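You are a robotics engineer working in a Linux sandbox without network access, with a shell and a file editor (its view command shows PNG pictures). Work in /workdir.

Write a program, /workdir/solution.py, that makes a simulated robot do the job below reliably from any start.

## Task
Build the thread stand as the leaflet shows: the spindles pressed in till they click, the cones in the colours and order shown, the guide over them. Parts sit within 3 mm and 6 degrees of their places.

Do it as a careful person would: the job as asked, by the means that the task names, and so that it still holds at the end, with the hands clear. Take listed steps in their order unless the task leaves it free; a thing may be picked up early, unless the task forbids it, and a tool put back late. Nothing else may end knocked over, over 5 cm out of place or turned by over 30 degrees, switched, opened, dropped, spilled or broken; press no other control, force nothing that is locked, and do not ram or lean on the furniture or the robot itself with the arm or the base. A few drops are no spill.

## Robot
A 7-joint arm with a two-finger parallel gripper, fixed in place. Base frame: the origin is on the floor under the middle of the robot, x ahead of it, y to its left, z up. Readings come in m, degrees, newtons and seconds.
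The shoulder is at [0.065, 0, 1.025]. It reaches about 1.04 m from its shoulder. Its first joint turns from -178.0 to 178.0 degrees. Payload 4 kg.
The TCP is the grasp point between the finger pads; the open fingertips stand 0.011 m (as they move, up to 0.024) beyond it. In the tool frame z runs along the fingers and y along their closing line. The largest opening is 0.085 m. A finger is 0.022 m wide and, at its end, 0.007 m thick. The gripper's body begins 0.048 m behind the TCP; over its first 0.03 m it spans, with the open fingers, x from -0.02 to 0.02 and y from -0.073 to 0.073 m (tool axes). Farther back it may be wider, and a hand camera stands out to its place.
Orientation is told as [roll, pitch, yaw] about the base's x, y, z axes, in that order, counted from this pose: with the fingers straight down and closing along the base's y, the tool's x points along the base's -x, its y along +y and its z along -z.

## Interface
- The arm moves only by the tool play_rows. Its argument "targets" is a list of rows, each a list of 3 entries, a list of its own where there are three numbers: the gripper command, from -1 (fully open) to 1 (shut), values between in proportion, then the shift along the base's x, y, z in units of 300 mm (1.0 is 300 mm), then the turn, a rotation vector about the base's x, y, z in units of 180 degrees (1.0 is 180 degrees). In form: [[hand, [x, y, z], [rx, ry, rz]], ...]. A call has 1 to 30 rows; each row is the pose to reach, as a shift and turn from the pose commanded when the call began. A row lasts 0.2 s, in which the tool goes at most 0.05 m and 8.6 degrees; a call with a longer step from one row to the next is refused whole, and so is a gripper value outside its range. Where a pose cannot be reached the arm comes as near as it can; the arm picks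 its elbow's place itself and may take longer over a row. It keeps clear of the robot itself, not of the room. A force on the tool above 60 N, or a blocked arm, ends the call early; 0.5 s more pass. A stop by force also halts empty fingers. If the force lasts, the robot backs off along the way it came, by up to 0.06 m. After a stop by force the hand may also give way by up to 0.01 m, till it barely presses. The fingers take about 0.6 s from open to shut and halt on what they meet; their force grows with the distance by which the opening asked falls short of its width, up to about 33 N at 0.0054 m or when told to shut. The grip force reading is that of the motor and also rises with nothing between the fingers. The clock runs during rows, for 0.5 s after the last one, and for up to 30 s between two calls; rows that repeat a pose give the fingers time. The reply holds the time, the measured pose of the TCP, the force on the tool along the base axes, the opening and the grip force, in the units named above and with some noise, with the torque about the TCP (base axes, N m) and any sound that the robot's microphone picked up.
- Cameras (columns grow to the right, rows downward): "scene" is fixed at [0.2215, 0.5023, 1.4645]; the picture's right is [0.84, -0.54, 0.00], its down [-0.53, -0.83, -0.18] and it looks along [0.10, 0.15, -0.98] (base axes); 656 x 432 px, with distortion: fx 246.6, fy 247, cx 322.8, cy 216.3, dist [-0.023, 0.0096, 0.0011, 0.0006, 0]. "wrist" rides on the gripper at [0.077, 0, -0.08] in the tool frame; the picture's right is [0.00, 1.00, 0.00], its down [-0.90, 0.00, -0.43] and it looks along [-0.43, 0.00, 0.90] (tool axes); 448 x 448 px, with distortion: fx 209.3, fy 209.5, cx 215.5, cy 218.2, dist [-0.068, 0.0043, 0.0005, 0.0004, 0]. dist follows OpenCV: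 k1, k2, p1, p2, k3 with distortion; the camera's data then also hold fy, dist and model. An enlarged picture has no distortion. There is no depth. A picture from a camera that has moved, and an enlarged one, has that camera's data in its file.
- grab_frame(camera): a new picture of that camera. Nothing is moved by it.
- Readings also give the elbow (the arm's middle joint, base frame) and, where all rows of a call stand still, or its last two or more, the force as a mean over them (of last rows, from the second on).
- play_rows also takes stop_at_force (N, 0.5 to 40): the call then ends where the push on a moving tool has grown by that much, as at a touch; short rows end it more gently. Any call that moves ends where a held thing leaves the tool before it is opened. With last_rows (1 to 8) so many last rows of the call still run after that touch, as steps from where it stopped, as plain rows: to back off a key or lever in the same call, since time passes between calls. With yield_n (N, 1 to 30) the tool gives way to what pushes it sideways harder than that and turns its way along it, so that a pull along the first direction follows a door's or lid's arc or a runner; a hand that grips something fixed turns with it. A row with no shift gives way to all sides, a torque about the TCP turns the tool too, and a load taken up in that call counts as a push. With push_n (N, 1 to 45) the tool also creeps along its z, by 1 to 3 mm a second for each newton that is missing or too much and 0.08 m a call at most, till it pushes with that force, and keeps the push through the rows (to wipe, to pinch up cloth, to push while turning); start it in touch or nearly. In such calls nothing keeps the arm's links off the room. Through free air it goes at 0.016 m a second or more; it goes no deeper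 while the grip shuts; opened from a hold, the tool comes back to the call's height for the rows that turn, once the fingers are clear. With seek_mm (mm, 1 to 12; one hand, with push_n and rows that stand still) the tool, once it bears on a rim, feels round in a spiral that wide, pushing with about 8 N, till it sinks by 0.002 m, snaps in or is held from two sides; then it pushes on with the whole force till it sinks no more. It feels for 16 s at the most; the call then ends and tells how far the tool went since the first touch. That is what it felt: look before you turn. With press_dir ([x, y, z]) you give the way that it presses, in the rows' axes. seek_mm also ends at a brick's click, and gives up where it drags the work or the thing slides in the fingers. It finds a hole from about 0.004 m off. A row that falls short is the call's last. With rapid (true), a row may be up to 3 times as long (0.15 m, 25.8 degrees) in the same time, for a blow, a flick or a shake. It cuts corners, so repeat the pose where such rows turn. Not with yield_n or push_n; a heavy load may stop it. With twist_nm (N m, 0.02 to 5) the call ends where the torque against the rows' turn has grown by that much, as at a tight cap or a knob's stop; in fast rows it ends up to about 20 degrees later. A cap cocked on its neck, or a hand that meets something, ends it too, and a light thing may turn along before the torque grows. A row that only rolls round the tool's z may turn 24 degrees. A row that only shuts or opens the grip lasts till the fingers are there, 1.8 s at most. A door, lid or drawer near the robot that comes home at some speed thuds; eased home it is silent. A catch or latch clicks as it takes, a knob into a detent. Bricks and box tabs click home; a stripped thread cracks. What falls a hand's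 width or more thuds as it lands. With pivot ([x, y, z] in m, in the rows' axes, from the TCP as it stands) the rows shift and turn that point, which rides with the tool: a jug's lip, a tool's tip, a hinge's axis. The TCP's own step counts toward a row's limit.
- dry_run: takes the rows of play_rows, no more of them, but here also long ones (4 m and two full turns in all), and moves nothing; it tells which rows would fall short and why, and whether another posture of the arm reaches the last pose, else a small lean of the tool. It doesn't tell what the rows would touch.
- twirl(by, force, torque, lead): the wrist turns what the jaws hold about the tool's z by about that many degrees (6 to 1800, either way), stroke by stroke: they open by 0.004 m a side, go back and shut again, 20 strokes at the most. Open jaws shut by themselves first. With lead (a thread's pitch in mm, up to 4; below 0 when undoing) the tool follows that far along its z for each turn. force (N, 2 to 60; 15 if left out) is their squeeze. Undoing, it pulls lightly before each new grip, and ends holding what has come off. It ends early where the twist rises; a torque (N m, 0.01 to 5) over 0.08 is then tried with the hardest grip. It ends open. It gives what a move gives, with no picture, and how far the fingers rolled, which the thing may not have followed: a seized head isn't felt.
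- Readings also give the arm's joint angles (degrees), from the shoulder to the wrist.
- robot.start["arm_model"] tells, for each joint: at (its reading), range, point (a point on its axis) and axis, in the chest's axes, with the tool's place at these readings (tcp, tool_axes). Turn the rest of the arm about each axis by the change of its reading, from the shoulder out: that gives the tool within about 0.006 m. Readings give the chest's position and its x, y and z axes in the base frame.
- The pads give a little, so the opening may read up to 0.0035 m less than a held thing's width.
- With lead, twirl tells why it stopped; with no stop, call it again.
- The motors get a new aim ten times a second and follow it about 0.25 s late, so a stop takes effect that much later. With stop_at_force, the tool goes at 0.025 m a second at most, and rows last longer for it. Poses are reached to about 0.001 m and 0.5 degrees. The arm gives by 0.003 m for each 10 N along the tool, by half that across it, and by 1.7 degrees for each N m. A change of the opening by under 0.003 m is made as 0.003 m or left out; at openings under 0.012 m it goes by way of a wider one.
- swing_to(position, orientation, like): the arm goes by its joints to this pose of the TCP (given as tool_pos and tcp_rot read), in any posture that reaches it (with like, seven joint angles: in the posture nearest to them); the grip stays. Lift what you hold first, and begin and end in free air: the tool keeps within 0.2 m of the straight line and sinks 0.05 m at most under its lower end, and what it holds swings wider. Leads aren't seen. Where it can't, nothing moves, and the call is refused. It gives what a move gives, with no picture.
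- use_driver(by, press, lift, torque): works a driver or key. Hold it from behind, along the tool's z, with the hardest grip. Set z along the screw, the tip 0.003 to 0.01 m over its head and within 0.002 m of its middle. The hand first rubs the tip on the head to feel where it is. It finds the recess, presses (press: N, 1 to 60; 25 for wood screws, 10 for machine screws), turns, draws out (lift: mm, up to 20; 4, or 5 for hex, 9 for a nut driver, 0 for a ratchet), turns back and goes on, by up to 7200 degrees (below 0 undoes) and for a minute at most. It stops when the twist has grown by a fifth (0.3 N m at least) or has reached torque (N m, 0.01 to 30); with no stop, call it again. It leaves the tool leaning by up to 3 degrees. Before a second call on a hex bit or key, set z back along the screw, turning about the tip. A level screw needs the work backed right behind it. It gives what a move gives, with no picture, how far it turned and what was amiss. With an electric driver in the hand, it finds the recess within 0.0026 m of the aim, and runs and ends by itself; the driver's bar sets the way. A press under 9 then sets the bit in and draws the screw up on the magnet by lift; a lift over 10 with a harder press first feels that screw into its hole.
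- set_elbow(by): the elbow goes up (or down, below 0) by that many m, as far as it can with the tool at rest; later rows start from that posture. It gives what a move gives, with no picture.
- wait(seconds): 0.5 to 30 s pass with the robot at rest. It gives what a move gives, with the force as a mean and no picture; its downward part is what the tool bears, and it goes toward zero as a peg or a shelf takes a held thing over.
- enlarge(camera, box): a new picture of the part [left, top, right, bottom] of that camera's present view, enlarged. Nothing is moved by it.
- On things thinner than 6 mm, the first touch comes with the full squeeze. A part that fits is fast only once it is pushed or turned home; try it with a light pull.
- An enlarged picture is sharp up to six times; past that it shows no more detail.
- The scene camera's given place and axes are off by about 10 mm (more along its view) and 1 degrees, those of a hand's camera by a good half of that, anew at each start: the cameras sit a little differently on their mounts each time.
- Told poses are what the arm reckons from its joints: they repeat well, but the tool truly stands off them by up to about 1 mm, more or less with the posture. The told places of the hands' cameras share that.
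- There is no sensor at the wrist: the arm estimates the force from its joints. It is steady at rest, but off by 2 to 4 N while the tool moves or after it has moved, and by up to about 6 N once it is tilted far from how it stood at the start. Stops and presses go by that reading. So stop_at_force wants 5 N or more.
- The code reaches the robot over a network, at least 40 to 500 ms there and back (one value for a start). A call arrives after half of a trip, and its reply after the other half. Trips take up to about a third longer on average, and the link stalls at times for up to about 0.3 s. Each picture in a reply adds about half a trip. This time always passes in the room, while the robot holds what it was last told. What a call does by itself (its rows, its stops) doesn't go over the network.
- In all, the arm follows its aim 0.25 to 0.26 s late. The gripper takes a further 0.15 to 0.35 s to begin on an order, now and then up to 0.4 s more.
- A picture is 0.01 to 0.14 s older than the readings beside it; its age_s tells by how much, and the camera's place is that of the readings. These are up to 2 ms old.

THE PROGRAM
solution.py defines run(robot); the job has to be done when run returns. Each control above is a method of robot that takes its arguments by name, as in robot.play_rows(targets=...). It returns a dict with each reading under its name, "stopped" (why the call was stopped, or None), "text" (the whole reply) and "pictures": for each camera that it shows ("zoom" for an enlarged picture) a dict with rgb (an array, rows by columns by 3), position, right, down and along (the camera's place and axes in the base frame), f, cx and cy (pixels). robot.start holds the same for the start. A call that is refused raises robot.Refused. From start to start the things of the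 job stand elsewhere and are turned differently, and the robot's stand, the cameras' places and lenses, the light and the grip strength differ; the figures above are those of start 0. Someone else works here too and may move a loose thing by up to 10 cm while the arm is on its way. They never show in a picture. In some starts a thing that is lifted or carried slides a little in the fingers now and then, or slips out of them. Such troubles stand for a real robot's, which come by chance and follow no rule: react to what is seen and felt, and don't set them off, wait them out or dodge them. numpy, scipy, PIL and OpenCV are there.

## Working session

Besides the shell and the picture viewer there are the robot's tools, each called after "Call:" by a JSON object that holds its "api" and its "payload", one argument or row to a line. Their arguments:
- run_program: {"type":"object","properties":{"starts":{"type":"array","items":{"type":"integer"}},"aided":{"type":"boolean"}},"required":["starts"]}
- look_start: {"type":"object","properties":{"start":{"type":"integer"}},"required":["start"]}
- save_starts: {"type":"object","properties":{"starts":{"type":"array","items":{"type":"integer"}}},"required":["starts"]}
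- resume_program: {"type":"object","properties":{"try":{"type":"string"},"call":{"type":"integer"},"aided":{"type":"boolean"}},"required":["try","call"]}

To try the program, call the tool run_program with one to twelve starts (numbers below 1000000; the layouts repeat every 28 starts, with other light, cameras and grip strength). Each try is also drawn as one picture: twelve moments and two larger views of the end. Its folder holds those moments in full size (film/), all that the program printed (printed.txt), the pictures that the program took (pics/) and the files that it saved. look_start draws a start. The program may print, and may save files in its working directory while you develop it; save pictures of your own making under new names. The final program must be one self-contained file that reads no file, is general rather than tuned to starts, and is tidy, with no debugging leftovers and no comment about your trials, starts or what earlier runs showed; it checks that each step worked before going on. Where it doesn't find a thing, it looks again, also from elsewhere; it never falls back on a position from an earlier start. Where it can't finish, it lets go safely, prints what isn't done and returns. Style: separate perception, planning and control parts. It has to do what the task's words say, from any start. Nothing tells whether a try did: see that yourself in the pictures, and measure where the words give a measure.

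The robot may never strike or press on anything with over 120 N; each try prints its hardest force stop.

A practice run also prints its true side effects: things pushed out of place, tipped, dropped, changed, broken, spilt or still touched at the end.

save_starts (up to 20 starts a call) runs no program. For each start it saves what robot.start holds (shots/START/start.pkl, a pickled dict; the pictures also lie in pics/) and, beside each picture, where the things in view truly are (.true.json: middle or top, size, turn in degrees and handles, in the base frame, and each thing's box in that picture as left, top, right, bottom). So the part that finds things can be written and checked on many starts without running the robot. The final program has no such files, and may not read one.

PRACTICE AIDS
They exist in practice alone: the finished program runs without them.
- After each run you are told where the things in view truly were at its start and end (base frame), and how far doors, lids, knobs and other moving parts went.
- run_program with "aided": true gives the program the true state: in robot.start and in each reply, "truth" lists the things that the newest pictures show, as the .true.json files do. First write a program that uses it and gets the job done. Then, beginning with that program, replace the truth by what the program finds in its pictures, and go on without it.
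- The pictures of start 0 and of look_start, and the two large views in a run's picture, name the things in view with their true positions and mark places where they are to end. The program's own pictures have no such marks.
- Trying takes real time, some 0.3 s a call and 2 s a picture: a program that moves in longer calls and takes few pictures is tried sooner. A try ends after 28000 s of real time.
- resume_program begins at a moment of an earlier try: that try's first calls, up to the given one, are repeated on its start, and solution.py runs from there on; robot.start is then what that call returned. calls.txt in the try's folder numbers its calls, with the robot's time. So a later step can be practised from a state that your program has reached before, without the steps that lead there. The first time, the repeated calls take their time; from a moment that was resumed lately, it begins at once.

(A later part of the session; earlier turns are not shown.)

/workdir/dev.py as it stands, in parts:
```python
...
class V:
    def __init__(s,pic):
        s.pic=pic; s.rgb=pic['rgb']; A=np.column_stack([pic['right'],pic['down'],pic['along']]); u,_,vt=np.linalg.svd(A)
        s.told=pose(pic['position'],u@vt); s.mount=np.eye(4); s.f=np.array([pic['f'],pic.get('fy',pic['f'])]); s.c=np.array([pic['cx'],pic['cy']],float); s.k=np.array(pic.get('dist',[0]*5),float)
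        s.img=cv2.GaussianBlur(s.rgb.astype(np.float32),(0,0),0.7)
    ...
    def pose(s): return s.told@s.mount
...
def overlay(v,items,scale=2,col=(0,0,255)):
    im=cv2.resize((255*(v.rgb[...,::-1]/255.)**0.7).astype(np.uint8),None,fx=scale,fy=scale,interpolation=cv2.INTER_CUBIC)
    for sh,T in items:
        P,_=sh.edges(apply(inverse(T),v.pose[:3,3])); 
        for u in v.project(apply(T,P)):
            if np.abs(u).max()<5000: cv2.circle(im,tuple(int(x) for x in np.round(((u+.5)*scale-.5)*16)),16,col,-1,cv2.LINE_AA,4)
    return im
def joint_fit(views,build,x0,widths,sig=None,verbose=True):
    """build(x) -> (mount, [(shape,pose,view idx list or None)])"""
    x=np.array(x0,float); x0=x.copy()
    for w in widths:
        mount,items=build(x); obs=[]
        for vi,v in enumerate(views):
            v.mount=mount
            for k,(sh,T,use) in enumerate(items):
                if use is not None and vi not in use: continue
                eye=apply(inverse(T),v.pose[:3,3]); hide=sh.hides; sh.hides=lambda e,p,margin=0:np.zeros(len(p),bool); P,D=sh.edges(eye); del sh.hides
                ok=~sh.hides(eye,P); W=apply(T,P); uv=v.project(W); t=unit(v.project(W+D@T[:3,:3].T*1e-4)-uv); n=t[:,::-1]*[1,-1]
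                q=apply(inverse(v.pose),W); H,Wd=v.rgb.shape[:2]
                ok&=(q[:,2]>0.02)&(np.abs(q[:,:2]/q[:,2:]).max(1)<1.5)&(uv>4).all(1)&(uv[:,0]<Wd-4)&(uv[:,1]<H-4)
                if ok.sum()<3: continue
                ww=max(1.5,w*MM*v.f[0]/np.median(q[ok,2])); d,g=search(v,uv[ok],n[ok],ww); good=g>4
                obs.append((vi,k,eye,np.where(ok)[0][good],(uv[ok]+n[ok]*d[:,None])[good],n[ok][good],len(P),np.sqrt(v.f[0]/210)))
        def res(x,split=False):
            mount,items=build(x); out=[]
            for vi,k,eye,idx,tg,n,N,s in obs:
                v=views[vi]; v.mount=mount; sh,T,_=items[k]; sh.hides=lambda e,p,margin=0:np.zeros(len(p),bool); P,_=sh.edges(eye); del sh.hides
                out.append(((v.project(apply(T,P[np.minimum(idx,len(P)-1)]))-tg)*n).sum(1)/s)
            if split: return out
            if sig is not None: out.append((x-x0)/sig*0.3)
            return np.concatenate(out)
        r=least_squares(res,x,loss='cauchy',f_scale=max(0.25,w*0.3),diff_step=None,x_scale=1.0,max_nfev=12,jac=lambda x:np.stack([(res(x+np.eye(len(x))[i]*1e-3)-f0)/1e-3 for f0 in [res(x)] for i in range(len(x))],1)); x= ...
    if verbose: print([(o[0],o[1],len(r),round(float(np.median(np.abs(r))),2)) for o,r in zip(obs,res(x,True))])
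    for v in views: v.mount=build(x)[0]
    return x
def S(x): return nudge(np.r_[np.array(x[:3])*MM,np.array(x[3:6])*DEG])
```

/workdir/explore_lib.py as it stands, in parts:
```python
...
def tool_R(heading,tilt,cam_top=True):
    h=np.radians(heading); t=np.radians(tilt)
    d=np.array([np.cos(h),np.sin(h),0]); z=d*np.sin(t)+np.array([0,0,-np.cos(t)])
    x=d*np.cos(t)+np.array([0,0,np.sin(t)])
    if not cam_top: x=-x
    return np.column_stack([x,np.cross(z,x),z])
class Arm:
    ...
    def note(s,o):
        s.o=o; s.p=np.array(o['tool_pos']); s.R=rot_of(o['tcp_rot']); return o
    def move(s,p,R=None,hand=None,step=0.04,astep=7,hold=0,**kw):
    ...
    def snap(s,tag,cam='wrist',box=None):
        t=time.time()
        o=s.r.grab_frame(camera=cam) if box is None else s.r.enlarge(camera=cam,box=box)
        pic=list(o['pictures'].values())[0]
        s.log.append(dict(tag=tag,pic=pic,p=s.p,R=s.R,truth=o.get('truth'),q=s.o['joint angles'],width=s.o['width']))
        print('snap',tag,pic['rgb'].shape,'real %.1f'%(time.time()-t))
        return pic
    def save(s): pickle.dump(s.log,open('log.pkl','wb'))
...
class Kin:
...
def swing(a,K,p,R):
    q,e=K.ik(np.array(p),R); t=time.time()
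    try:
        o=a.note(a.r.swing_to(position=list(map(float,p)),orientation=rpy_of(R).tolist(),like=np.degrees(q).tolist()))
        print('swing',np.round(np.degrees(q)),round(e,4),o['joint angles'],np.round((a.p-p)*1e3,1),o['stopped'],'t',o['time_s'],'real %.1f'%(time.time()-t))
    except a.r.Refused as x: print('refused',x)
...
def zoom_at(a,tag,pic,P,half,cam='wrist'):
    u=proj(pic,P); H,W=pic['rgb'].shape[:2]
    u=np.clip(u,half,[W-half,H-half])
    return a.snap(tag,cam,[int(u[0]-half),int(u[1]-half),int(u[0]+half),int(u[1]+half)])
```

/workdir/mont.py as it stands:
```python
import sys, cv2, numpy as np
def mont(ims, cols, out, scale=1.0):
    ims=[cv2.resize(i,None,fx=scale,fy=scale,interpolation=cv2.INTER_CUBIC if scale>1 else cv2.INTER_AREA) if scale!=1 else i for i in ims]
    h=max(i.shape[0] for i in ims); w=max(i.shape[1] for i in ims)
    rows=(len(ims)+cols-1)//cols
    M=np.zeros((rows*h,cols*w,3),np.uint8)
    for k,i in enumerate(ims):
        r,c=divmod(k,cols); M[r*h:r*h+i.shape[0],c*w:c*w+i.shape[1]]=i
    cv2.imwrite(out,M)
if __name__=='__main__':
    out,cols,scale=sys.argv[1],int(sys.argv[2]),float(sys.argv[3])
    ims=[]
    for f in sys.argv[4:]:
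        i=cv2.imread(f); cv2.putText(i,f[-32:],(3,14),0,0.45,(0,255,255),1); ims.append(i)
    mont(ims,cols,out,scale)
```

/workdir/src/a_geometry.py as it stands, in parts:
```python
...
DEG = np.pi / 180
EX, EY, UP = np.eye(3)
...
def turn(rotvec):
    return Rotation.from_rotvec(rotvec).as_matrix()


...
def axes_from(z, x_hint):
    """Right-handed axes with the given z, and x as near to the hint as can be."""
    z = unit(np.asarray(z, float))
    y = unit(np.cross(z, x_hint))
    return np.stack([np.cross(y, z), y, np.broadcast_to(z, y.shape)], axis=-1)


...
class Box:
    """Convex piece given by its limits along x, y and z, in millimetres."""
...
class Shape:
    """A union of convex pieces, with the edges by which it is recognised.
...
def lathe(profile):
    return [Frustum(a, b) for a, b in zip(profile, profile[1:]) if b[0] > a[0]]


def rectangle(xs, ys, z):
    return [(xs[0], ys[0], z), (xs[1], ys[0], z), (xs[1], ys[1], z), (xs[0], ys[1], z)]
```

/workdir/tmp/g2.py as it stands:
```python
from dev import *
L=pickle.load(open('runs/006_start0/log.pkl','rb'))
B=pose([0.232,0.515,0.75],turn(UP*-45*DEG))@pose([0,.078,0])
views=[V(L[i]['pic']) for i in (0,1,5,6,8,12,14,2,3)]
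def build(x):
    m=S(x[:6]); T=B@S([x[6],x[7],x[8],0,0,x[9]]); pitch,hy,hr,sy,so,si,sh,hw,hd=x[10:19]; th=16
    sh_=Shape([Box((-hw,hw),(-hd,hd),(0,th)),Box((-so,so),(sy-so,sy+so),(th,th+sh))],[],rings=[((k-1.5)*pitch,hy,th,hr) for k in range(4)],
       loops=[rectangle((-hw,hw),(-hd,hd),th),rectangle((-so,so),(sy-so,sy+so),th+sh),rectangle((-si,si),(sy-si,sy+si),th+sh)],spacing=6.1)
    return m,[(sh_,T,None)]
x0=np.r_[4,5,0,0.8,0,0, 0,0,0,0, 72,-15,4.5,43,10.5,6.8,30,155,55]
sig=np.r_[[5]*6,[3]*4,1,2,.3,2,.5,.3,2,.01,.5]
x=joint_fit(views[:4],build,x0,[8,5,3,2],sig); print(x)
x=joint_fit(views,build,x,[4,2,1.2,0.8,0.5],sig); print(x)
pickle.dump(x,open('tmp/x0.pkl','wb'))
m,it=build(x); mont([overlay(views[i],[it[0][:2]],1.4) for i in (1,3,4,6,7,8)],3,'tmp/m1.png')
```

View /workdir/tmp/m1.png

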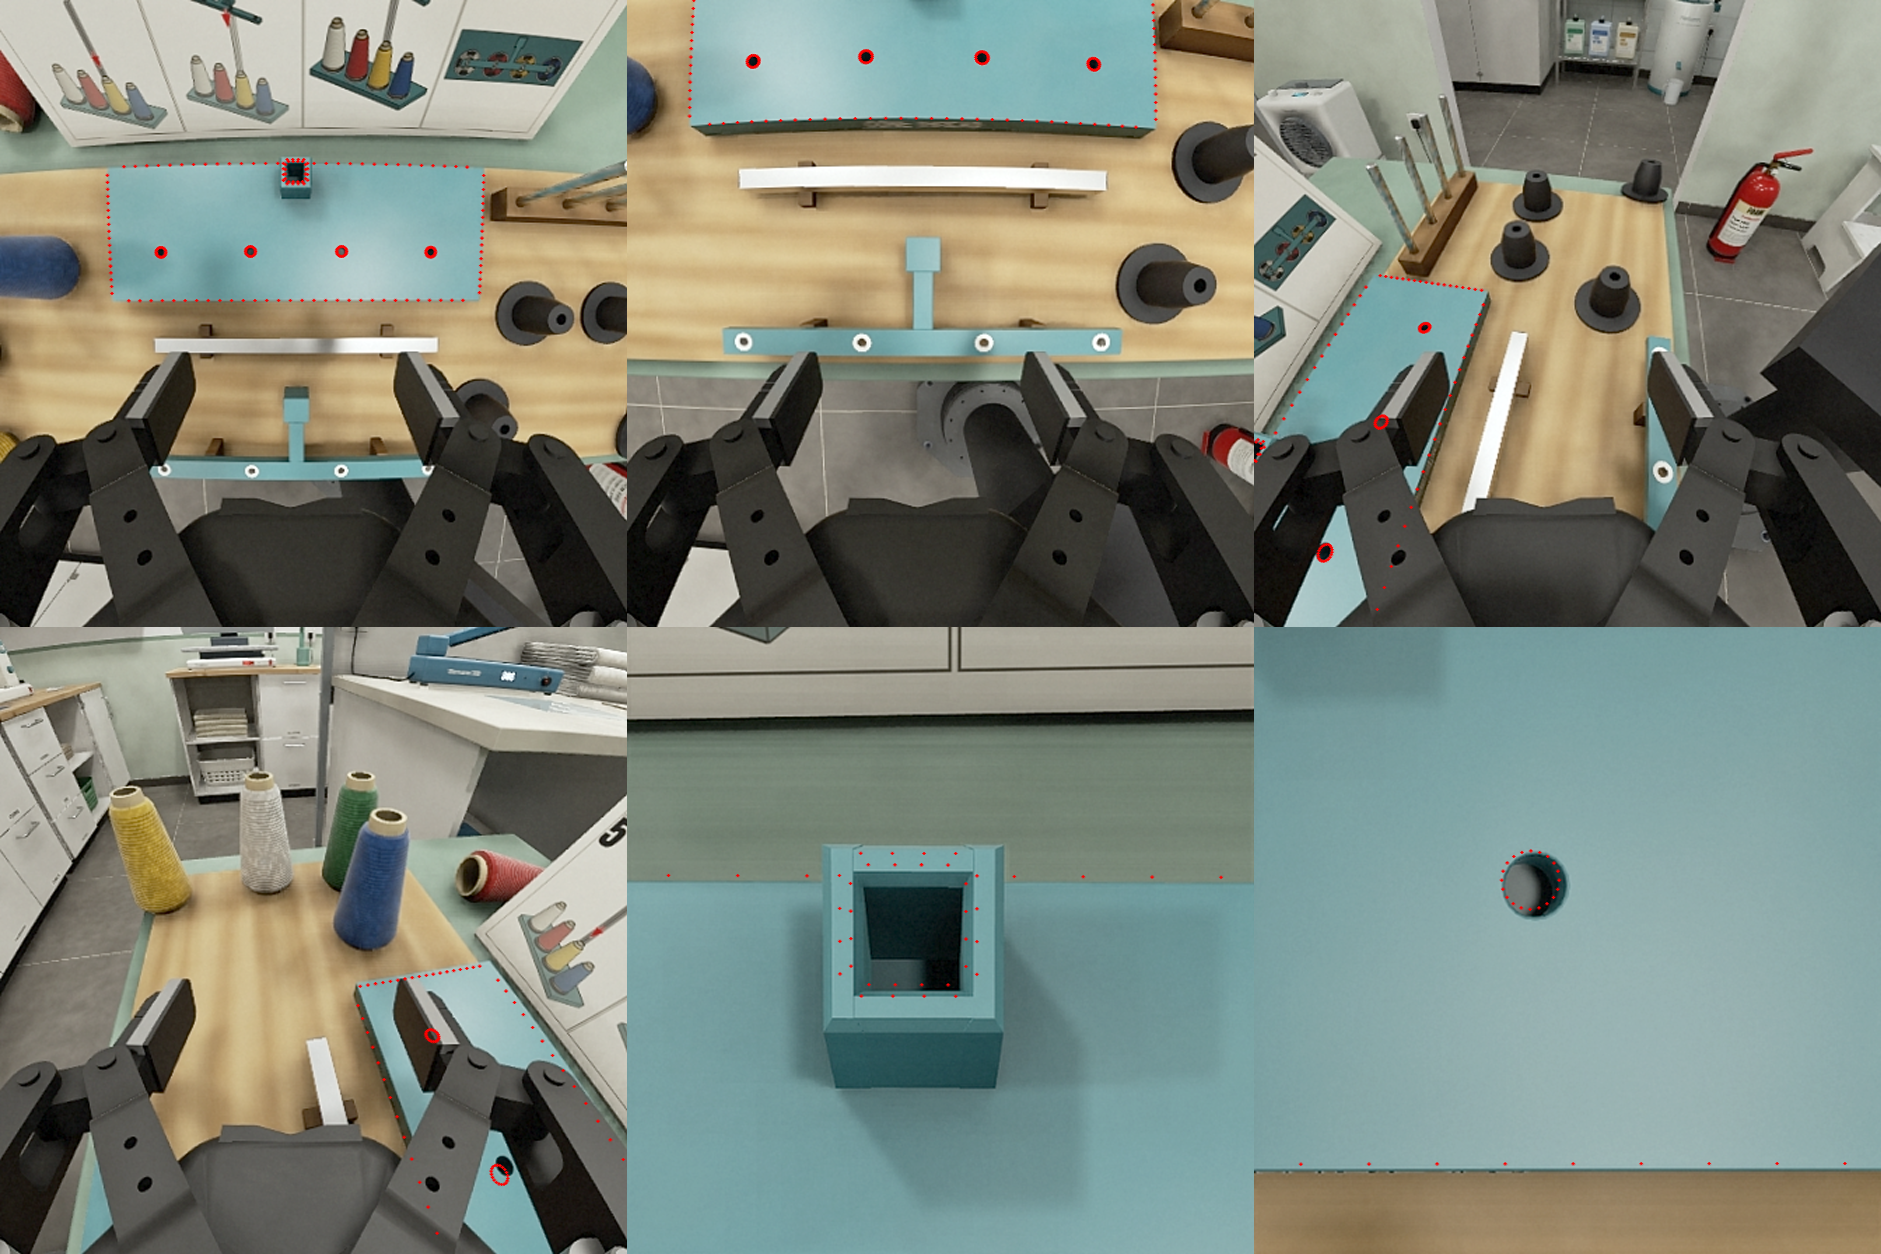

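```bash
cd /workdir; python3 - <<'E'
s=open('dev.py').read()
s=s.replace("s.c=np.array([pic['cx'],pic['cy']],float)","s.c=np.array([pic['cx'],pic['cy']],float)-0.5")
i=s.index("        r=least_squares(res"); j=s.index("    if verbose")
s=s[:i]+"""        for it in range(5):
            f0=res(x); J=np.stack([(res(x+np.eye(len(x))[i]*1e-4)-f0)/1e-4 for i in range(len(x))],1); J[np.abs(J)>1e3]=0
            wt=1/(1+(f0/max(0.3,w*0.4))**2)
            if sig is not None: wt[-len(x):]=1
            H=J.T@(J*wt[:,None]); x=x-np.linalg.solve(H+1e-6*np.eye(len(x)),J.T@(wt*f0))
"""+s[j:]
open('dev.py','w').write(s)
s=open('tmp/g2.py').read()
s=s.replace("72,-15,4.5,43,10.5,6.8,30,155,55]","74,-15,4.5,39,11.7,7.6,30,155,55]").replace("[8,5,3,2]","[8,5,3,2,1]").replace("[4,2,1.2,0.8,0.5]","[3,2,1.2,0.8,0.5,0.5]")
open('tmp/g2.py','w').write(s)
E
time ./py tmp/g2.py
```

```text
[(0, 0, 204, 0.11), (1, 0, 204, 0.11), (2, 0, 204, 0.14), (3, 0, 137, 0.11)]
[  2.128   3.096  -6.4    -0.183   0.562  -0.065   0.055   0.695   1.923   0.109  74.037 -14.922   4.118  38.387  10.657   7.169  27.388 154.998  54.712]
[(0, 0, 204, 0.15), (1, 0, 204, 0.11), (2, 0, 204, 0.12), (3, 0, 137, 0.09), (4, 0, 96, 0.1), (5, 0, 108, 0.13), (6, 0, 67, 0.14), (7, 0, 39, 0.28), (8, 0, 29, 0.37)]
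[  1.542   3.223  -6.38   -0.147   0.601   0.045  -0.063   0.709   2.016  -0.008  74.037 -14.91    4.168  38.385  10.312   7.23   27.811 154.994  54.767]
real	0m4.406s
user	0m4.533s
sys	0m0.075s
```

View /workdir/tmp/m1.png

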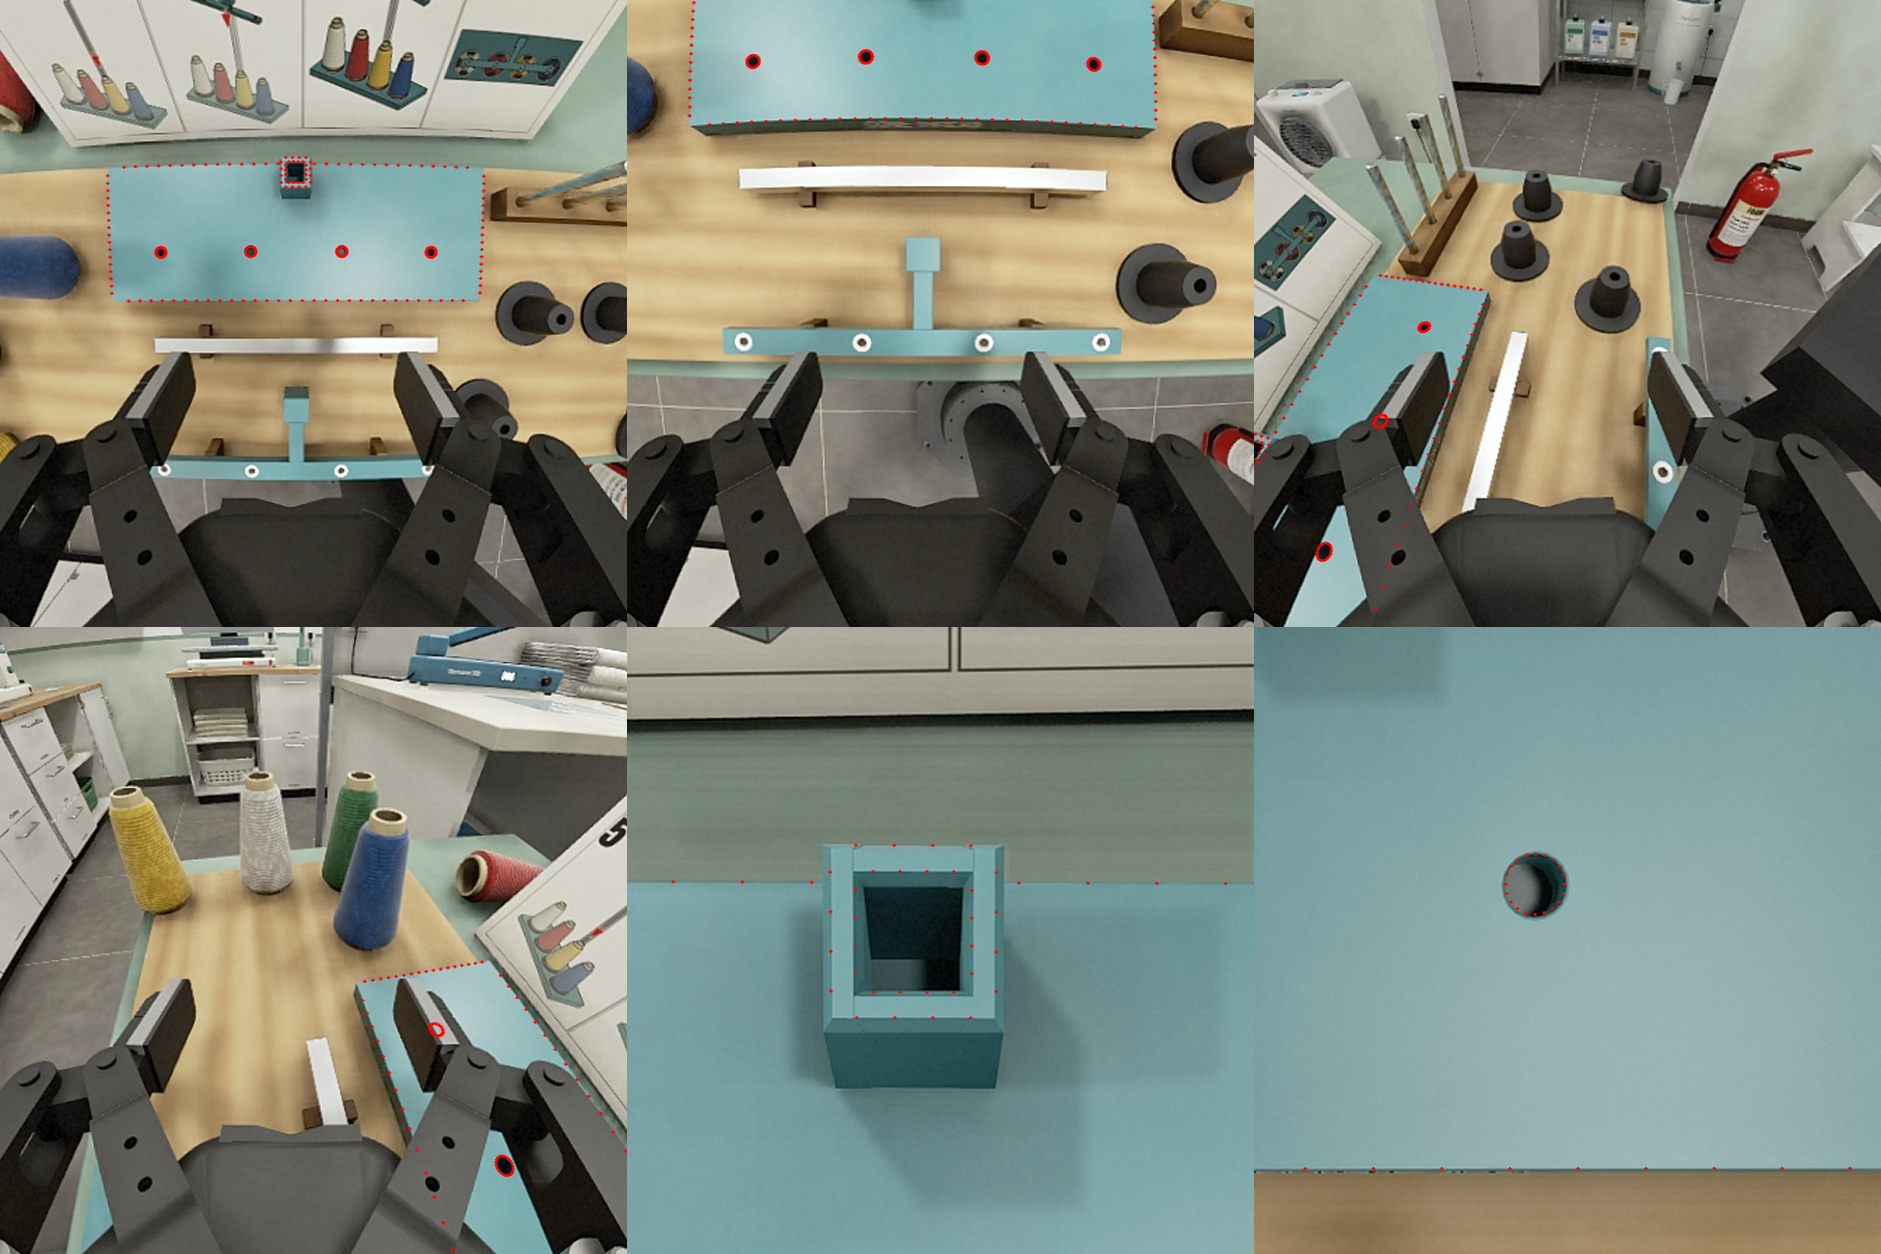

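```bash
cd /workdir; cat > tmp/g3.py <<'E'
from dev import *
L=pickle.load(open('runs/006_start0/log.pkl','rb')); x0=pickle.load(open('tmp/x0.pkl','rb')); M=S(x0[:6])
B=pose([0.232,0.515,0.75],turn(UP*-45*DEG))@pose([0,.0007,0])
def vs(*i): return [V(L[k]['pic']) for k in i]
ims=[]
# holder
views=vs(0,1,5,8,9)
def build(x):
    fr,fh,hr,hh,tr,H,br=x[2:9]
    sh=Shape(lathe([(0,fr),(fh,fr),(fh,hr),(hh,hr),(H,tr)]),rings=[(0,0,0,fr),(0,0,fh,fr),(0,0,H,tr),(0,0,H,br),(0,0,fh,hr)],spacing=4.13)
    return M,[(sh,B@S([x[0],x[1],0,0,0,0]),None)]
x=joint_fit(views,build,[212,10,30,4,15.5,24,11,40,4.5],[3,2,1.2,0.8,0.5],[2,2,1,1,2,5,2,.5,1]); print('holder',x)
ims.append(overlay(views[-1],[build(x)[1][0][:2]],1.4))
# cone
views=vs(0,5,14,15)
def build(x):
    br,z1,r1,z2,z3,r3,z4,r4,tr,ir=x[2:12]
    sh=Shape(lathe([(0,br),(z1,br),(z1,r1-4),(z2,r1),(z3,r3),(z4,r4),(z4,tr+.8),(110,tr)]),rings=[(0,0,z2,r1),(0,0,z4,tr+.8),(0,0,110,tr),(0,0,110,ir)],spacing=4.13)
    return M,[(sh,B@S([x[0],x[1],0,0,0,0]),None)]
x=joint_fit(views,build,[-217,52,19,6,28,12,97,17,100,13,11,9],[3,2,1.2,0.8,0.5],[2,2,.1,.1,2,3,2,2,2,.1,1,1]); print('cone',x)
ims.append(overlay(views[-1],[build(x)[1][0][:2]],1.4))
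v=vs(16)[0]; v.mount=M
for yaw in (0,):
    T=B@pose([-.255,.236,.011],axes_from([np.sin(14*DEG),np.cos(14*DEG),-np.tan(7*DEG)],UP))@pose([0,0,-.055])
    sh=build(x)[1][0][0]; sh.rings=np.r_[sh.rings,[[0,0,0,.019],[0,0,0,.0165]]]
    ims.append(overlay(v,[(sh,T)],1.4))
# guide
views=vs(0,1,5,6,7)
def build(x):
    z,ch,sw,sz,by,bw,bz,er,ei,ey=x[3:13]
    sh=Shape([Box((-ch,ch),(-ch,ch),(-28,0)),Box((-sw,sw),(by,-ch),(sz-8,sz)),Box((-125,125),(by-bw,by+bw),(bz-6,bz))],[],
       loops=[rectangle((-ch,ch),(-ch,ch),0),rectangle((-sw,sw),(by+bw,-ch),sz),rectangle((-125,125),(by-bw,by+bw),bz)],rings=[((k-1.5)*74,by,bz+ey,r) for k in range(4) for r in (er,)],spacing=4.13)
    return M,[(sh,B@S([x[0],x[1],z,0,0,x[2]]),None)]
x=joint_fit(views,build,[0,-65,0,34,10.5,6,0,-53,7,0,6,3,0],[3,2,1.2,0.8,0.5],[2,2,2,2,1,1,5,2,1,5,1,1,1]); print('guide',x)
ims.append(overlay(views[-1],[build(x)[1][0][:2]],1.4))
# rack
views=vs(0,1,5,8,10)
def build(x):
    sh=Shape([Box((x[0],x[1]),(x[2],x[3]),(0,x[4]))],spacing=6.13)
    sp=Shape(lathe([(0,x[7]),(109,x[7]),(110,3)]),lathe([(30,x[7]),(109,x[7])]),rings=[(0,0,109,x[7])])
    return M,[(sh,B,None)]+[(sp,B@S([x[5]+k*x[8],x[6],x[9],0,0,0]),None) for k in range(4)]
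x=joint_fit(views,build,[172,328,93,117,26,185,105,4,43,0],[3,2,1.2,0.8,0.5],[5,5,3,3,1,1,1,.3,.3,1]); print('rack',x)
ims.append(overlay(views[-1],[i[:2] for i in build(x)[1]],1.4))
views=vs(0,1,5,6,8)
def build(x):
    sh=Shape([Box((-120,120),(-x[3],x[3]),(-x[3],x[3]))],spacing=6.13)
    return M,[(sh,B@S([x[0],x[1],x[4],0,0,x[2]]),None)]
x=joint_fit(views,build,[0,-14,2,6,14],[6,3,2,1.2,0.8,0.5],[2,2,3,1,1]); print('mast',x)
ims.append(overlay(views[3],[i[:2] for i in build(x)[1]],1.4))
mont(ims,3,'tmp/m1.png')
E
time ./py tmp/g3.py
```

```text
[(0, 0, 92, 0.38), (1, 0, 102, 0.4), (2, 0, 103, 0.52), (3, 0, 96, 0.51), (4, 0, 38, 0.56)]
holder [211.592   9.778  34.664   0.28   16.292  20.847  14.352  40.435   4.319]
[(0, 0, 130, 9.74), (1, 0, 131, 0.32), (2, 0, 125, 11.02), (3, 0, 121, 16.77)]
cone [-215.986   51.231   19.       5.974   27.695   11.841  100.222   16.748  102.728   13.024   10.92     9.802]
[(0, 0, 181, 0.61), (1, 0, 149, 0.23), (2, 0, 145, 0.22), (3, 0, 150, 0.13), (4, 0, 59, 0.1)]
guide [ -0.145 -63.957  -0.079  33.493   9.883   5.622   0.876 -53.158   8.034   0.732   8.189   3.      0.021]
[(0, 0, 97, 0.18), (0, 1, 49, 0.42), (0, 2, 56, 0.24), (0, 3, 52, 0.13), (0, 4, 56, 0.3), (1, 0, 74, 0.14), (1, 1, 29, 0.25), (1, 2, 17, 0.16), (2, 0, 95, 0.14), (2, 1, 57, 0.37), (2, 2, 58, 0.2), (2, 3, 56, 0.23), (2, 4, 55, 0.31), (3, 0, 99, 0.08), (3, 1, 53, 0.15), (3, 2, 52, 0.2), (3, 3, 51, 0.14), (3, 4, 53, 0.09), (4, 0, 89, 0.07), (4, 1, 51, 0.16), (4, 2, 51, 0.1), (4, 3, 52, 0.1), (4, 4, 53, 0.12)]
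rack [173.27  342.268  93.033 116.91   21.768 185.274 104.922   3.932  43.071  -0.042]
[(0, 0, 114, 0.11), (1, 0, 93, 0.16), (2, 0, 81, 0.18), (3, 0, 101, 0.13), (4, 0, 43, 0.15)]
mast [ -1.865 -14.084  -0.021   6.145  14.58 ]
real	0m5.323s
user	0m5.387s
sys	0m0.095s
```

View /workdir/tmp/m1.png

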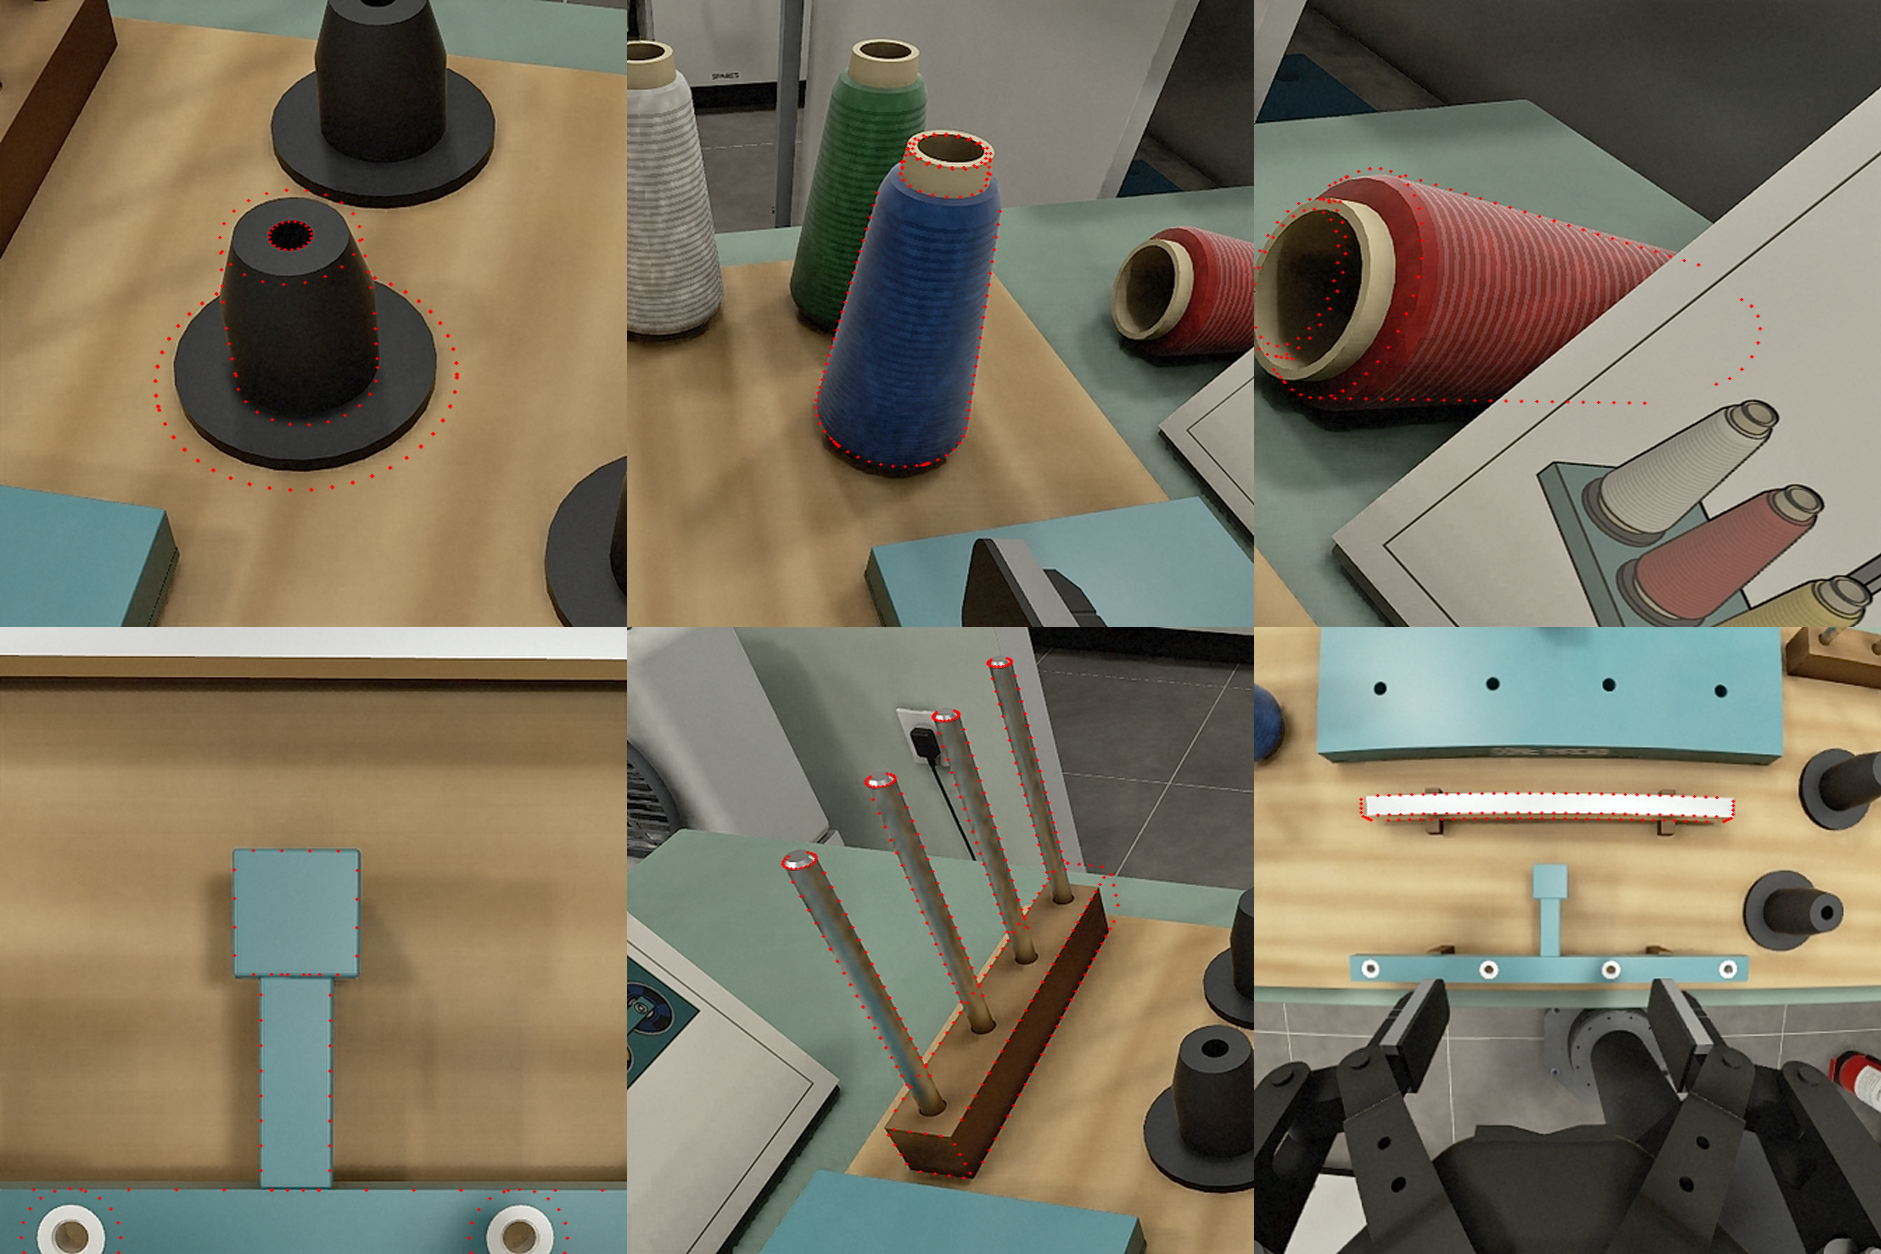

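```bash
cd /workdir; python3 - <<'E'
s=open('tmp/g3.py').read()
s=s.replace("spacing=4.13","spacing=0.013").replace("spacing=6.13","spacing=0.013")
s=s.replace("[212,10,30,4,15.5,24,11,40,4.5],[3,2,1.2,0.8,0.5],[2,2,1,1,2,5,2,.5,1]","[211.6,9.8,30,4,15.5,24,11.5,40,4.4],[1.2,0.8,0.5,.5],[2,2,1,1,2,5,2,.5,1]")
s=s.replace("[-217,52,19,6,28,12,97,17,100,13,11,9],[3,2,1.2,0.8,0.5]","[-216,51.2,19,6,27.7,11.8,99,16.7,102,13,11,9],[1.2,0.8,0.5,.5]")
s=s.replace("[0,-65,0,34,10.5,6,0,-53,7,0,6,3,0],[3,2,1.2,0.8,0.5]","[0,-64,0,34,10.3,6,0,-53.5,8,0,5.5,3,0],[1.2,0.8,0.5,.5]")
s=s.replace("[172,328,93,117,26,185,105,4,43,0],[3,2,1.2,0.8,0.5]","[173,327,93,117,22,185,105,4,43,0],[2,1.2,0.8,0.5]")
s=s.replace("mont(ims,3","mont([ims[0],ims[1],ims[3]],3")
s+='''
# leaflet and table corners by hand-picked pixels
for i in (0,5):
    v=vs(i)[0]; v.mount=M; cv2.imwrite(f'tmp/v{i}.png',overlay(v,[],3))
'''
open('tmp/g3.py','w').write(s)
E
time ./py tmp/g3.py | grep -v '^\[('; grep -o '"name": "thread stand leaflet[^}]*}' shots/22/pics/000_*.true.json
```

```text
holder [212.147   9.878  29.937   3.666  16.359  25.002  11.952  40.018   4.312]
cone [-217.417   52.127   19.       5.835   28.031   10.69    98.251   16.989  102.075   13.647   11.579    8.543]
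guide [ -0.152 -63.949  -0.057  33.524   9.88    5.631   0.53  -53.157   7.978   0.662   5.606   3.      0.644]
rack [173.279 326.393  93.017 116.87   21.741 185.273 104.921   3.932  43.072  -0.035]
mast [ -0.106 -13.803   0.028   5.748  11.924]
shots/22/pics/000_scene.true.json:"name": "thread stand leaflet", "centre": [0.364, -0.087, 0.873], "size": [0.42, 0.193, 0.265], "yaw": 90.0, "tilt": 0, "foot_top_z": [0.74, 1.005], "box": [105, 192, 320, 383]}
shots/22/pics/000_wrist.true.json:"name": "thread stand leaflet", "centre": [0.364, -0.087, 0.873], "size": [0.42, 0.193, 0.265], "yaw": 90.0, "tilt": 0, "foot_top_z": [0.74, 1.005], "box": [-40, 22, 132, 174]}
real	0m3.916s
user	0m3.992s
sys	0m0.090s
```

View /workdir/tmp/m1.png

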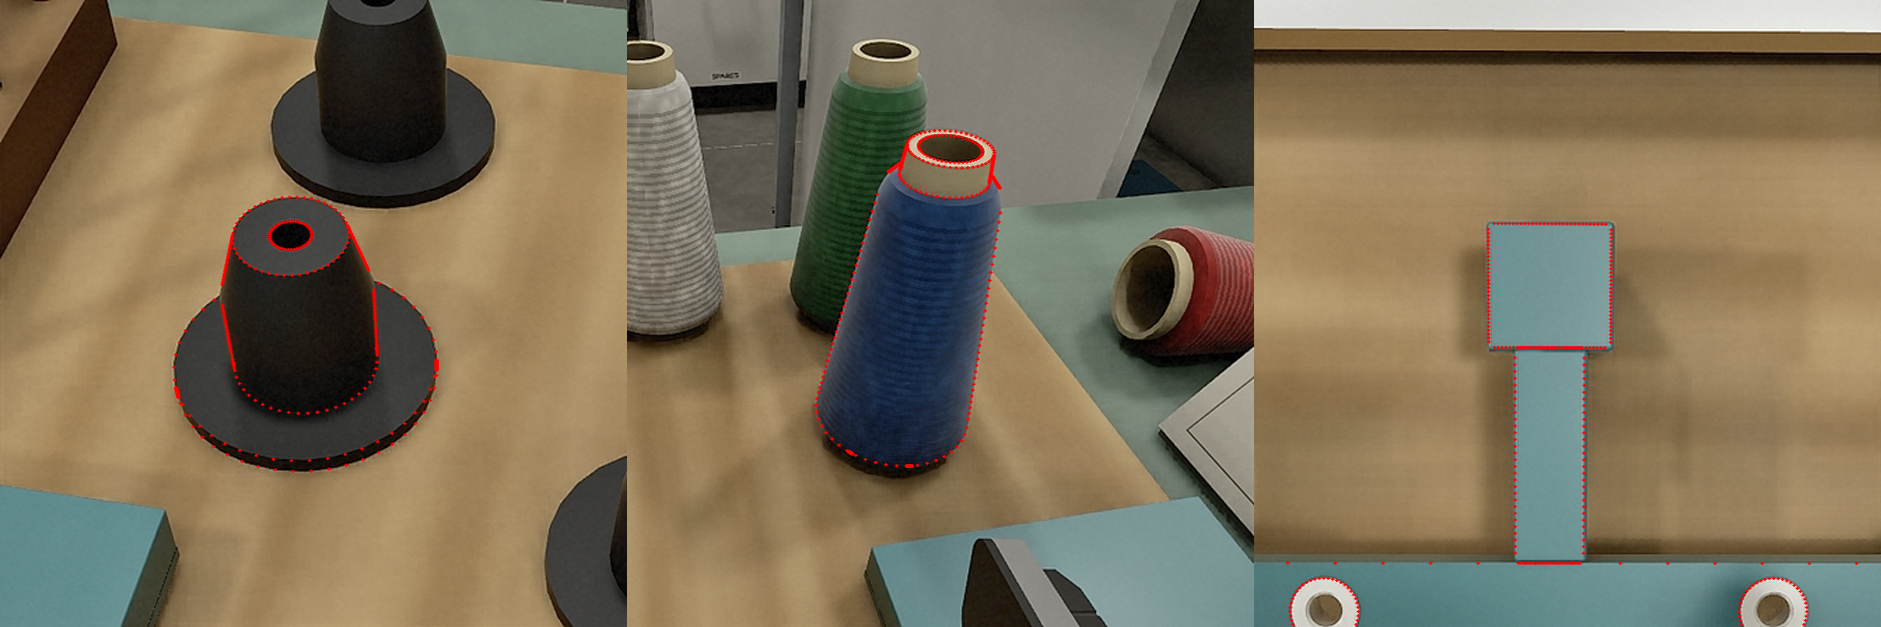

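```bash
cd /workdir; cat >> explore_lib.py <<'E'
ex=np.array([.70711,-.70711,0]); ey=np.array([.70711,.70711,0]); ez=np.array([0,0,1.])
def B(x,y,z): return np.array([0.232,0.515,0.75])+(ex*x+ey*(y+0.7)+ez*z)*1e-3
def H(w): return float(np.clip(1-2*w/85.,-1,1))
def extra(o): 
    print('     ',{k:v for k,v in o.items() if k not in ('text','truth','pictures','chest position','chest axes','elbow','joint angles','tool_pos','tcp_rot','time_s','stopped','width',"joints allow a turn about the tool's z of")})
def tru(o,name):
    for t in o.get('truth',[]):
        if name in t['name']:
            d=(np.array(t['centre'])-B(0,0,0))*1e3; print('      true',t['name'],np.round([d@ex,d@ey,d[2]]),t['yaw'],t['tilt'])
E
cat explore_lib.py > solution.py; cat >> solution.py <<'E'
def run(robot):
    np.set_printoptions(suppress=True)
    a=Arm(robot); K=Kin(robot.start); R=tool_R(45,20)
    swing(a,K,B(185.2,90,190),R); 
    a.move(B(185.2,105,140),R,hand=H(30)); extra(a.note(robot.wait(seconds=0.5))); print(a.p-B(185.2,105,140),a.o['tcp_rot'])
    p=a.snap('pre'); zoom_at(a,'pre',p,B(185.2,105,70),60)
    a.move(B(185.2,105,99),R,step=.02); extra(a.move(B(185.2,105,99),R,hand=1))
    extra(a.move(B(185.2,105,140),R,step=.02)); p=a.snap('held'); zoom_at(a,'held',p,B(185.2,105,110),60)
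    a.move(B(111,63,99+18+8),R); a.move(B(111,63,99+18+6),R); p=a.snap('over'); zoom_at(a,'over',p,B(111,63,60),50); tru(a.o,'spindle')
    extra(a.move(B(111,63,95),R,step=.01,stop_at_force=6)); extra(a.note(robot.wait(seconds=0.5))); print(a.p-B(111,63,99))
    for k in range(5):
        o=a.move(a.p-ez*0.003,R,step=.003,hold=1); extra(o); print((a.p-B(111,63,99))*1e3); tru(o,'spindle')
        if o['wrist_force'][2]>35 or 'click' in o['text']: break
    p=a.snap('in'); zoom_at(a,'in',p,B(111,63,60),50)
    extra(a.move(a.p,R,hand=H(30)))
    a.move(B(111,63,150),R); p=a.snap('after'); zoom_at(a,'after',p,B(111,63,60),50)
    a.move(B(-20,-14,120),tool_R(45,20)); p=a.snap('mast'); zoom_at(a,'mastL',p,B(-115,-14,14),38); zoom_at(a,'mastR',p,B(115,-14,14),38)
    a.move(B(90,-60,100),tool_R(100,35)); a.move(B(90,-60,60),tool_R(135,65)); p=a.snap('side'); zoom_at(a,'cap',p,B(0,-85,20),60)
    a.move(B(90,-60,200),tool_R(135,65)); a.move(B(0,-60,400),tool_R(135,150)); a.snap('up')
    a.save()
E
```

```text
(no output)
```

Call:
{"api": "run_program", "payload": {
  "starts": [0],
  "aided": true
}}

```text
start 0: the program ran to its end; ended at 45 s after 38 calls; force stops 0; side effects: none; picture: runs/008_start0/film.png
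truly, at the start (base frame, m): cone holder middle [0.295, 0.337, 0.77], turned 129.0 degrees; white thread cone middle [-0.003, 0.714, 0.805], turned 73.0 degrees; cone holder middle [0.404, 0.177, 0.766], turned 115.0 degrees; red thread cone middle [0.219, 0.862, 0.761], turned -59.0 degrees; cone holder middle [0.389, 0.372, 0.77], turned -45.0 degrees; yellow thread cone middle [-0.07, 0.632, 0.805], turned 146.0 degrees; cone holder middle [0.451, 0.31, 0.77], turned -45.0 degrees; blue thread cone middle [0.115, 0.705, 0.805], turned -19.0 degrees; mast middle [0.222, 0.505, 0.764], turned -132.0 degrees; thread guide middle [0.169, 0.452, 0.77], turned -45.0 degrees; spindle middle [0.437, 0.458, 0.805], turned -45.0 degrees; spindle middle [0.467, 0.428, 0.805], turned -45.0 degrees; spindle middle [0.498, 0.398, 0.805], turned -45.0 degrees; spindle middle [0.528, 0.367, 0.805], turned -45.0 degrees; green thread cone middle [0.065, 0.766, 0.805], turned -45.0 degrees; thread stand job board middle [0.232, 0.515, 0.758], turned -45.0 degrees
truly, at the end (base frame, m): white thread cone middle [-0.003, 0.714, 0.805], turned 73.0 degrees; cone holder middle [0.404, 0.177, 0.766], turned 115.0 degrees; red thread cone middle [0.219, 0.862, 0.761], turned -59.0 degrees; cone holder middle [0.389, 0.372, 0.77], turned -45.0 degrees; yellow thread cone middle [-0.07, 0.632, 0.805], turned 146.0 degrees; cone holder middle [0.451, 0.31, 0.77], turned -45.0 degrees; blue thread cone middle [0.115, 0.705, 0.805], turned -19.0 degrees; mast middle [0.222, 0.505, 0.764], turned -132.0 degrees; thread guide middle [0.169, 0.452, 0.77], turned -45.0 degrees; spindle middle [0.355, 0.481, 0.81], turned -51.0 degrees; spindle middle [0.467, 0.428, 0.805], turned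 -45.0 degrees; spindle middle [0.498, 0.398, 0.805], turned -45.0 degrees; spindle middle [0.528, 0.367, 0.805], turned -45.0 degrees; thread stand job board middle [0.232, 0.515, 0.758], turned -45.0 degrees; thread stand base middle [0.287, 0.57, 0.773], turned -45.0 degrees
 spindle [314. 104.  55.] -45.0 0
move [0.3562 0.482  0.8509] err [0. 0. 3.] [0.07 0.07 0.13] None [63.7, 35.2, 3.8, 100.3, 7.2, 25.5, -21.9] [-1.5, -4.8, 18.2] 0.008 t 24.4 real 5.8 []
      {'wrist_force': [-1.5, -4.8, 18.2], 'wrist_torque': [-0.34, 0.38, -0.1], 'grip_force': 33.2}
[0.667883 0.446303 4.9     ]
      true spindle [111.  62.  60.] -51.0 0
      true spindle [228. 104.  55.] -45.0 0
      true spindle [271. 105.  55.] -45.0 0
      true spindle [314. 104.  55.] -45.0 0
move [0.3562 0.482  0.8509] err [0. 0. 3.] [0.2  0.06 0.17] None [63.7, 35.2, 3.8, 100.3, 7.2, 25.4, -21.9] [-2.4, -6.6, 23.1] 0.008 t 25.8 real 4.4 []
      {'wrist_force': [-2.4, -6.6, 23.1], 'wrist_torque': [-0.39, 0.42, -0.09], 'grip_force': 33.0}
[0.667883 0.446303 4.9     ]
      true spindle [111.  62.  60.] -51.0 0
      true spindle [228. 104.  55.] -45.0 0
      true spindle [271. 105.  55.] -45.0 0
      true spindle [314. 104.  55.] -45.0 0
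snap in (448, 448, 3) real 1.5
snap in (448, 448, 3) real 1.8
move [0.3562 0.482  0.8539] err [ -0.4  -0.7 -14. ] [-0.47 -0.19 -0.37] None [65.0, 36.6, 5.0, 100.7, 7.6, 24.1, -23.2] [0.5, -2.0, 1.5] 0.0296 t 28.2 real 5.0 []
      {'wrist_force': [0.5, -2.0, 1.5], 'wrist_torque': [0.19, 0.42, 0.0], 'grip_force': 0.0}
move [0.3555 0.4816 0.9   ] err [-0.7  0.3  0. ] [-0.14  0.14  0.1 ] None [63.5, 30.9, 3.1, 97.3, 6.9, 32.9, -21.2] [0.1, -2.0, 0.2] 0.0296 t 29.4 real 2.8 []
snap after (448, 448, 3) real 1.3
snap after (448, 448, 3) real 1.4
move [0.2085 0.5197 0.87  ] err [ 0.8 -0.5  0.4] [-0.07  0.07  0.1 ] None [87.2, 32.4, 10.2, 102.0, 11.3, 30.0, -43.3] [0.7, -0.7, 0.6] 0.0296 t 32.3 real 4.8 []
snap mast (448, 448, 3) real 1.2
snap mastL (448, 448, 3) real 1.3
snap mastR (448, 448, 3) real 1.1
move [0.2537 0.4094 0.85  ] err [0.6 0.2 0.6] [ 0.08  0.1  -0.04] None [11.4, 39.6, -48.8, 127.0, 40.8, 1.9, 12.6] [0.6, -0.9, 1.3] 0.0296 t 35.9 real 5.2 []
move [0.2537 0.4094 0.81  ] err [-1.5 -0.  -0.6] [-0.05 -0.23 -0.27] None [-13.0, 101.2, -84.2, 104.5, 45.2, 46.5, 68.1] [1.8, -3.3, 1.9] 0.0296 t 38.8 real 6.5 []
snap side (448, 448, 3) real 1.9
snap cap (448, 448, 3) real 1.4
move [0.2537 0.4094 0.95  ] err [-0.3 -0.1  0.1] [0.17 0.11 0.31] None [-12.0, 88.6, -96.4, 104.6, 35.4, 51.5, 59.2] [1.0, -2.6, 0.5] 0.0296 t 41.1 real 3.6 []
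move [0.1901 0.4731 1.15  ] err [ 0.8  0.5 -0.8] [-0.26 -0.02 -0.  ] None [15.6, 125.8, -102.0, 102.9, -38.7, 46.4, 145.1] [2.2, -5.4, 1.7] 0.0296 t 44.6 real 7.0 []
snap up (448, 448, 3) real 1.4
```

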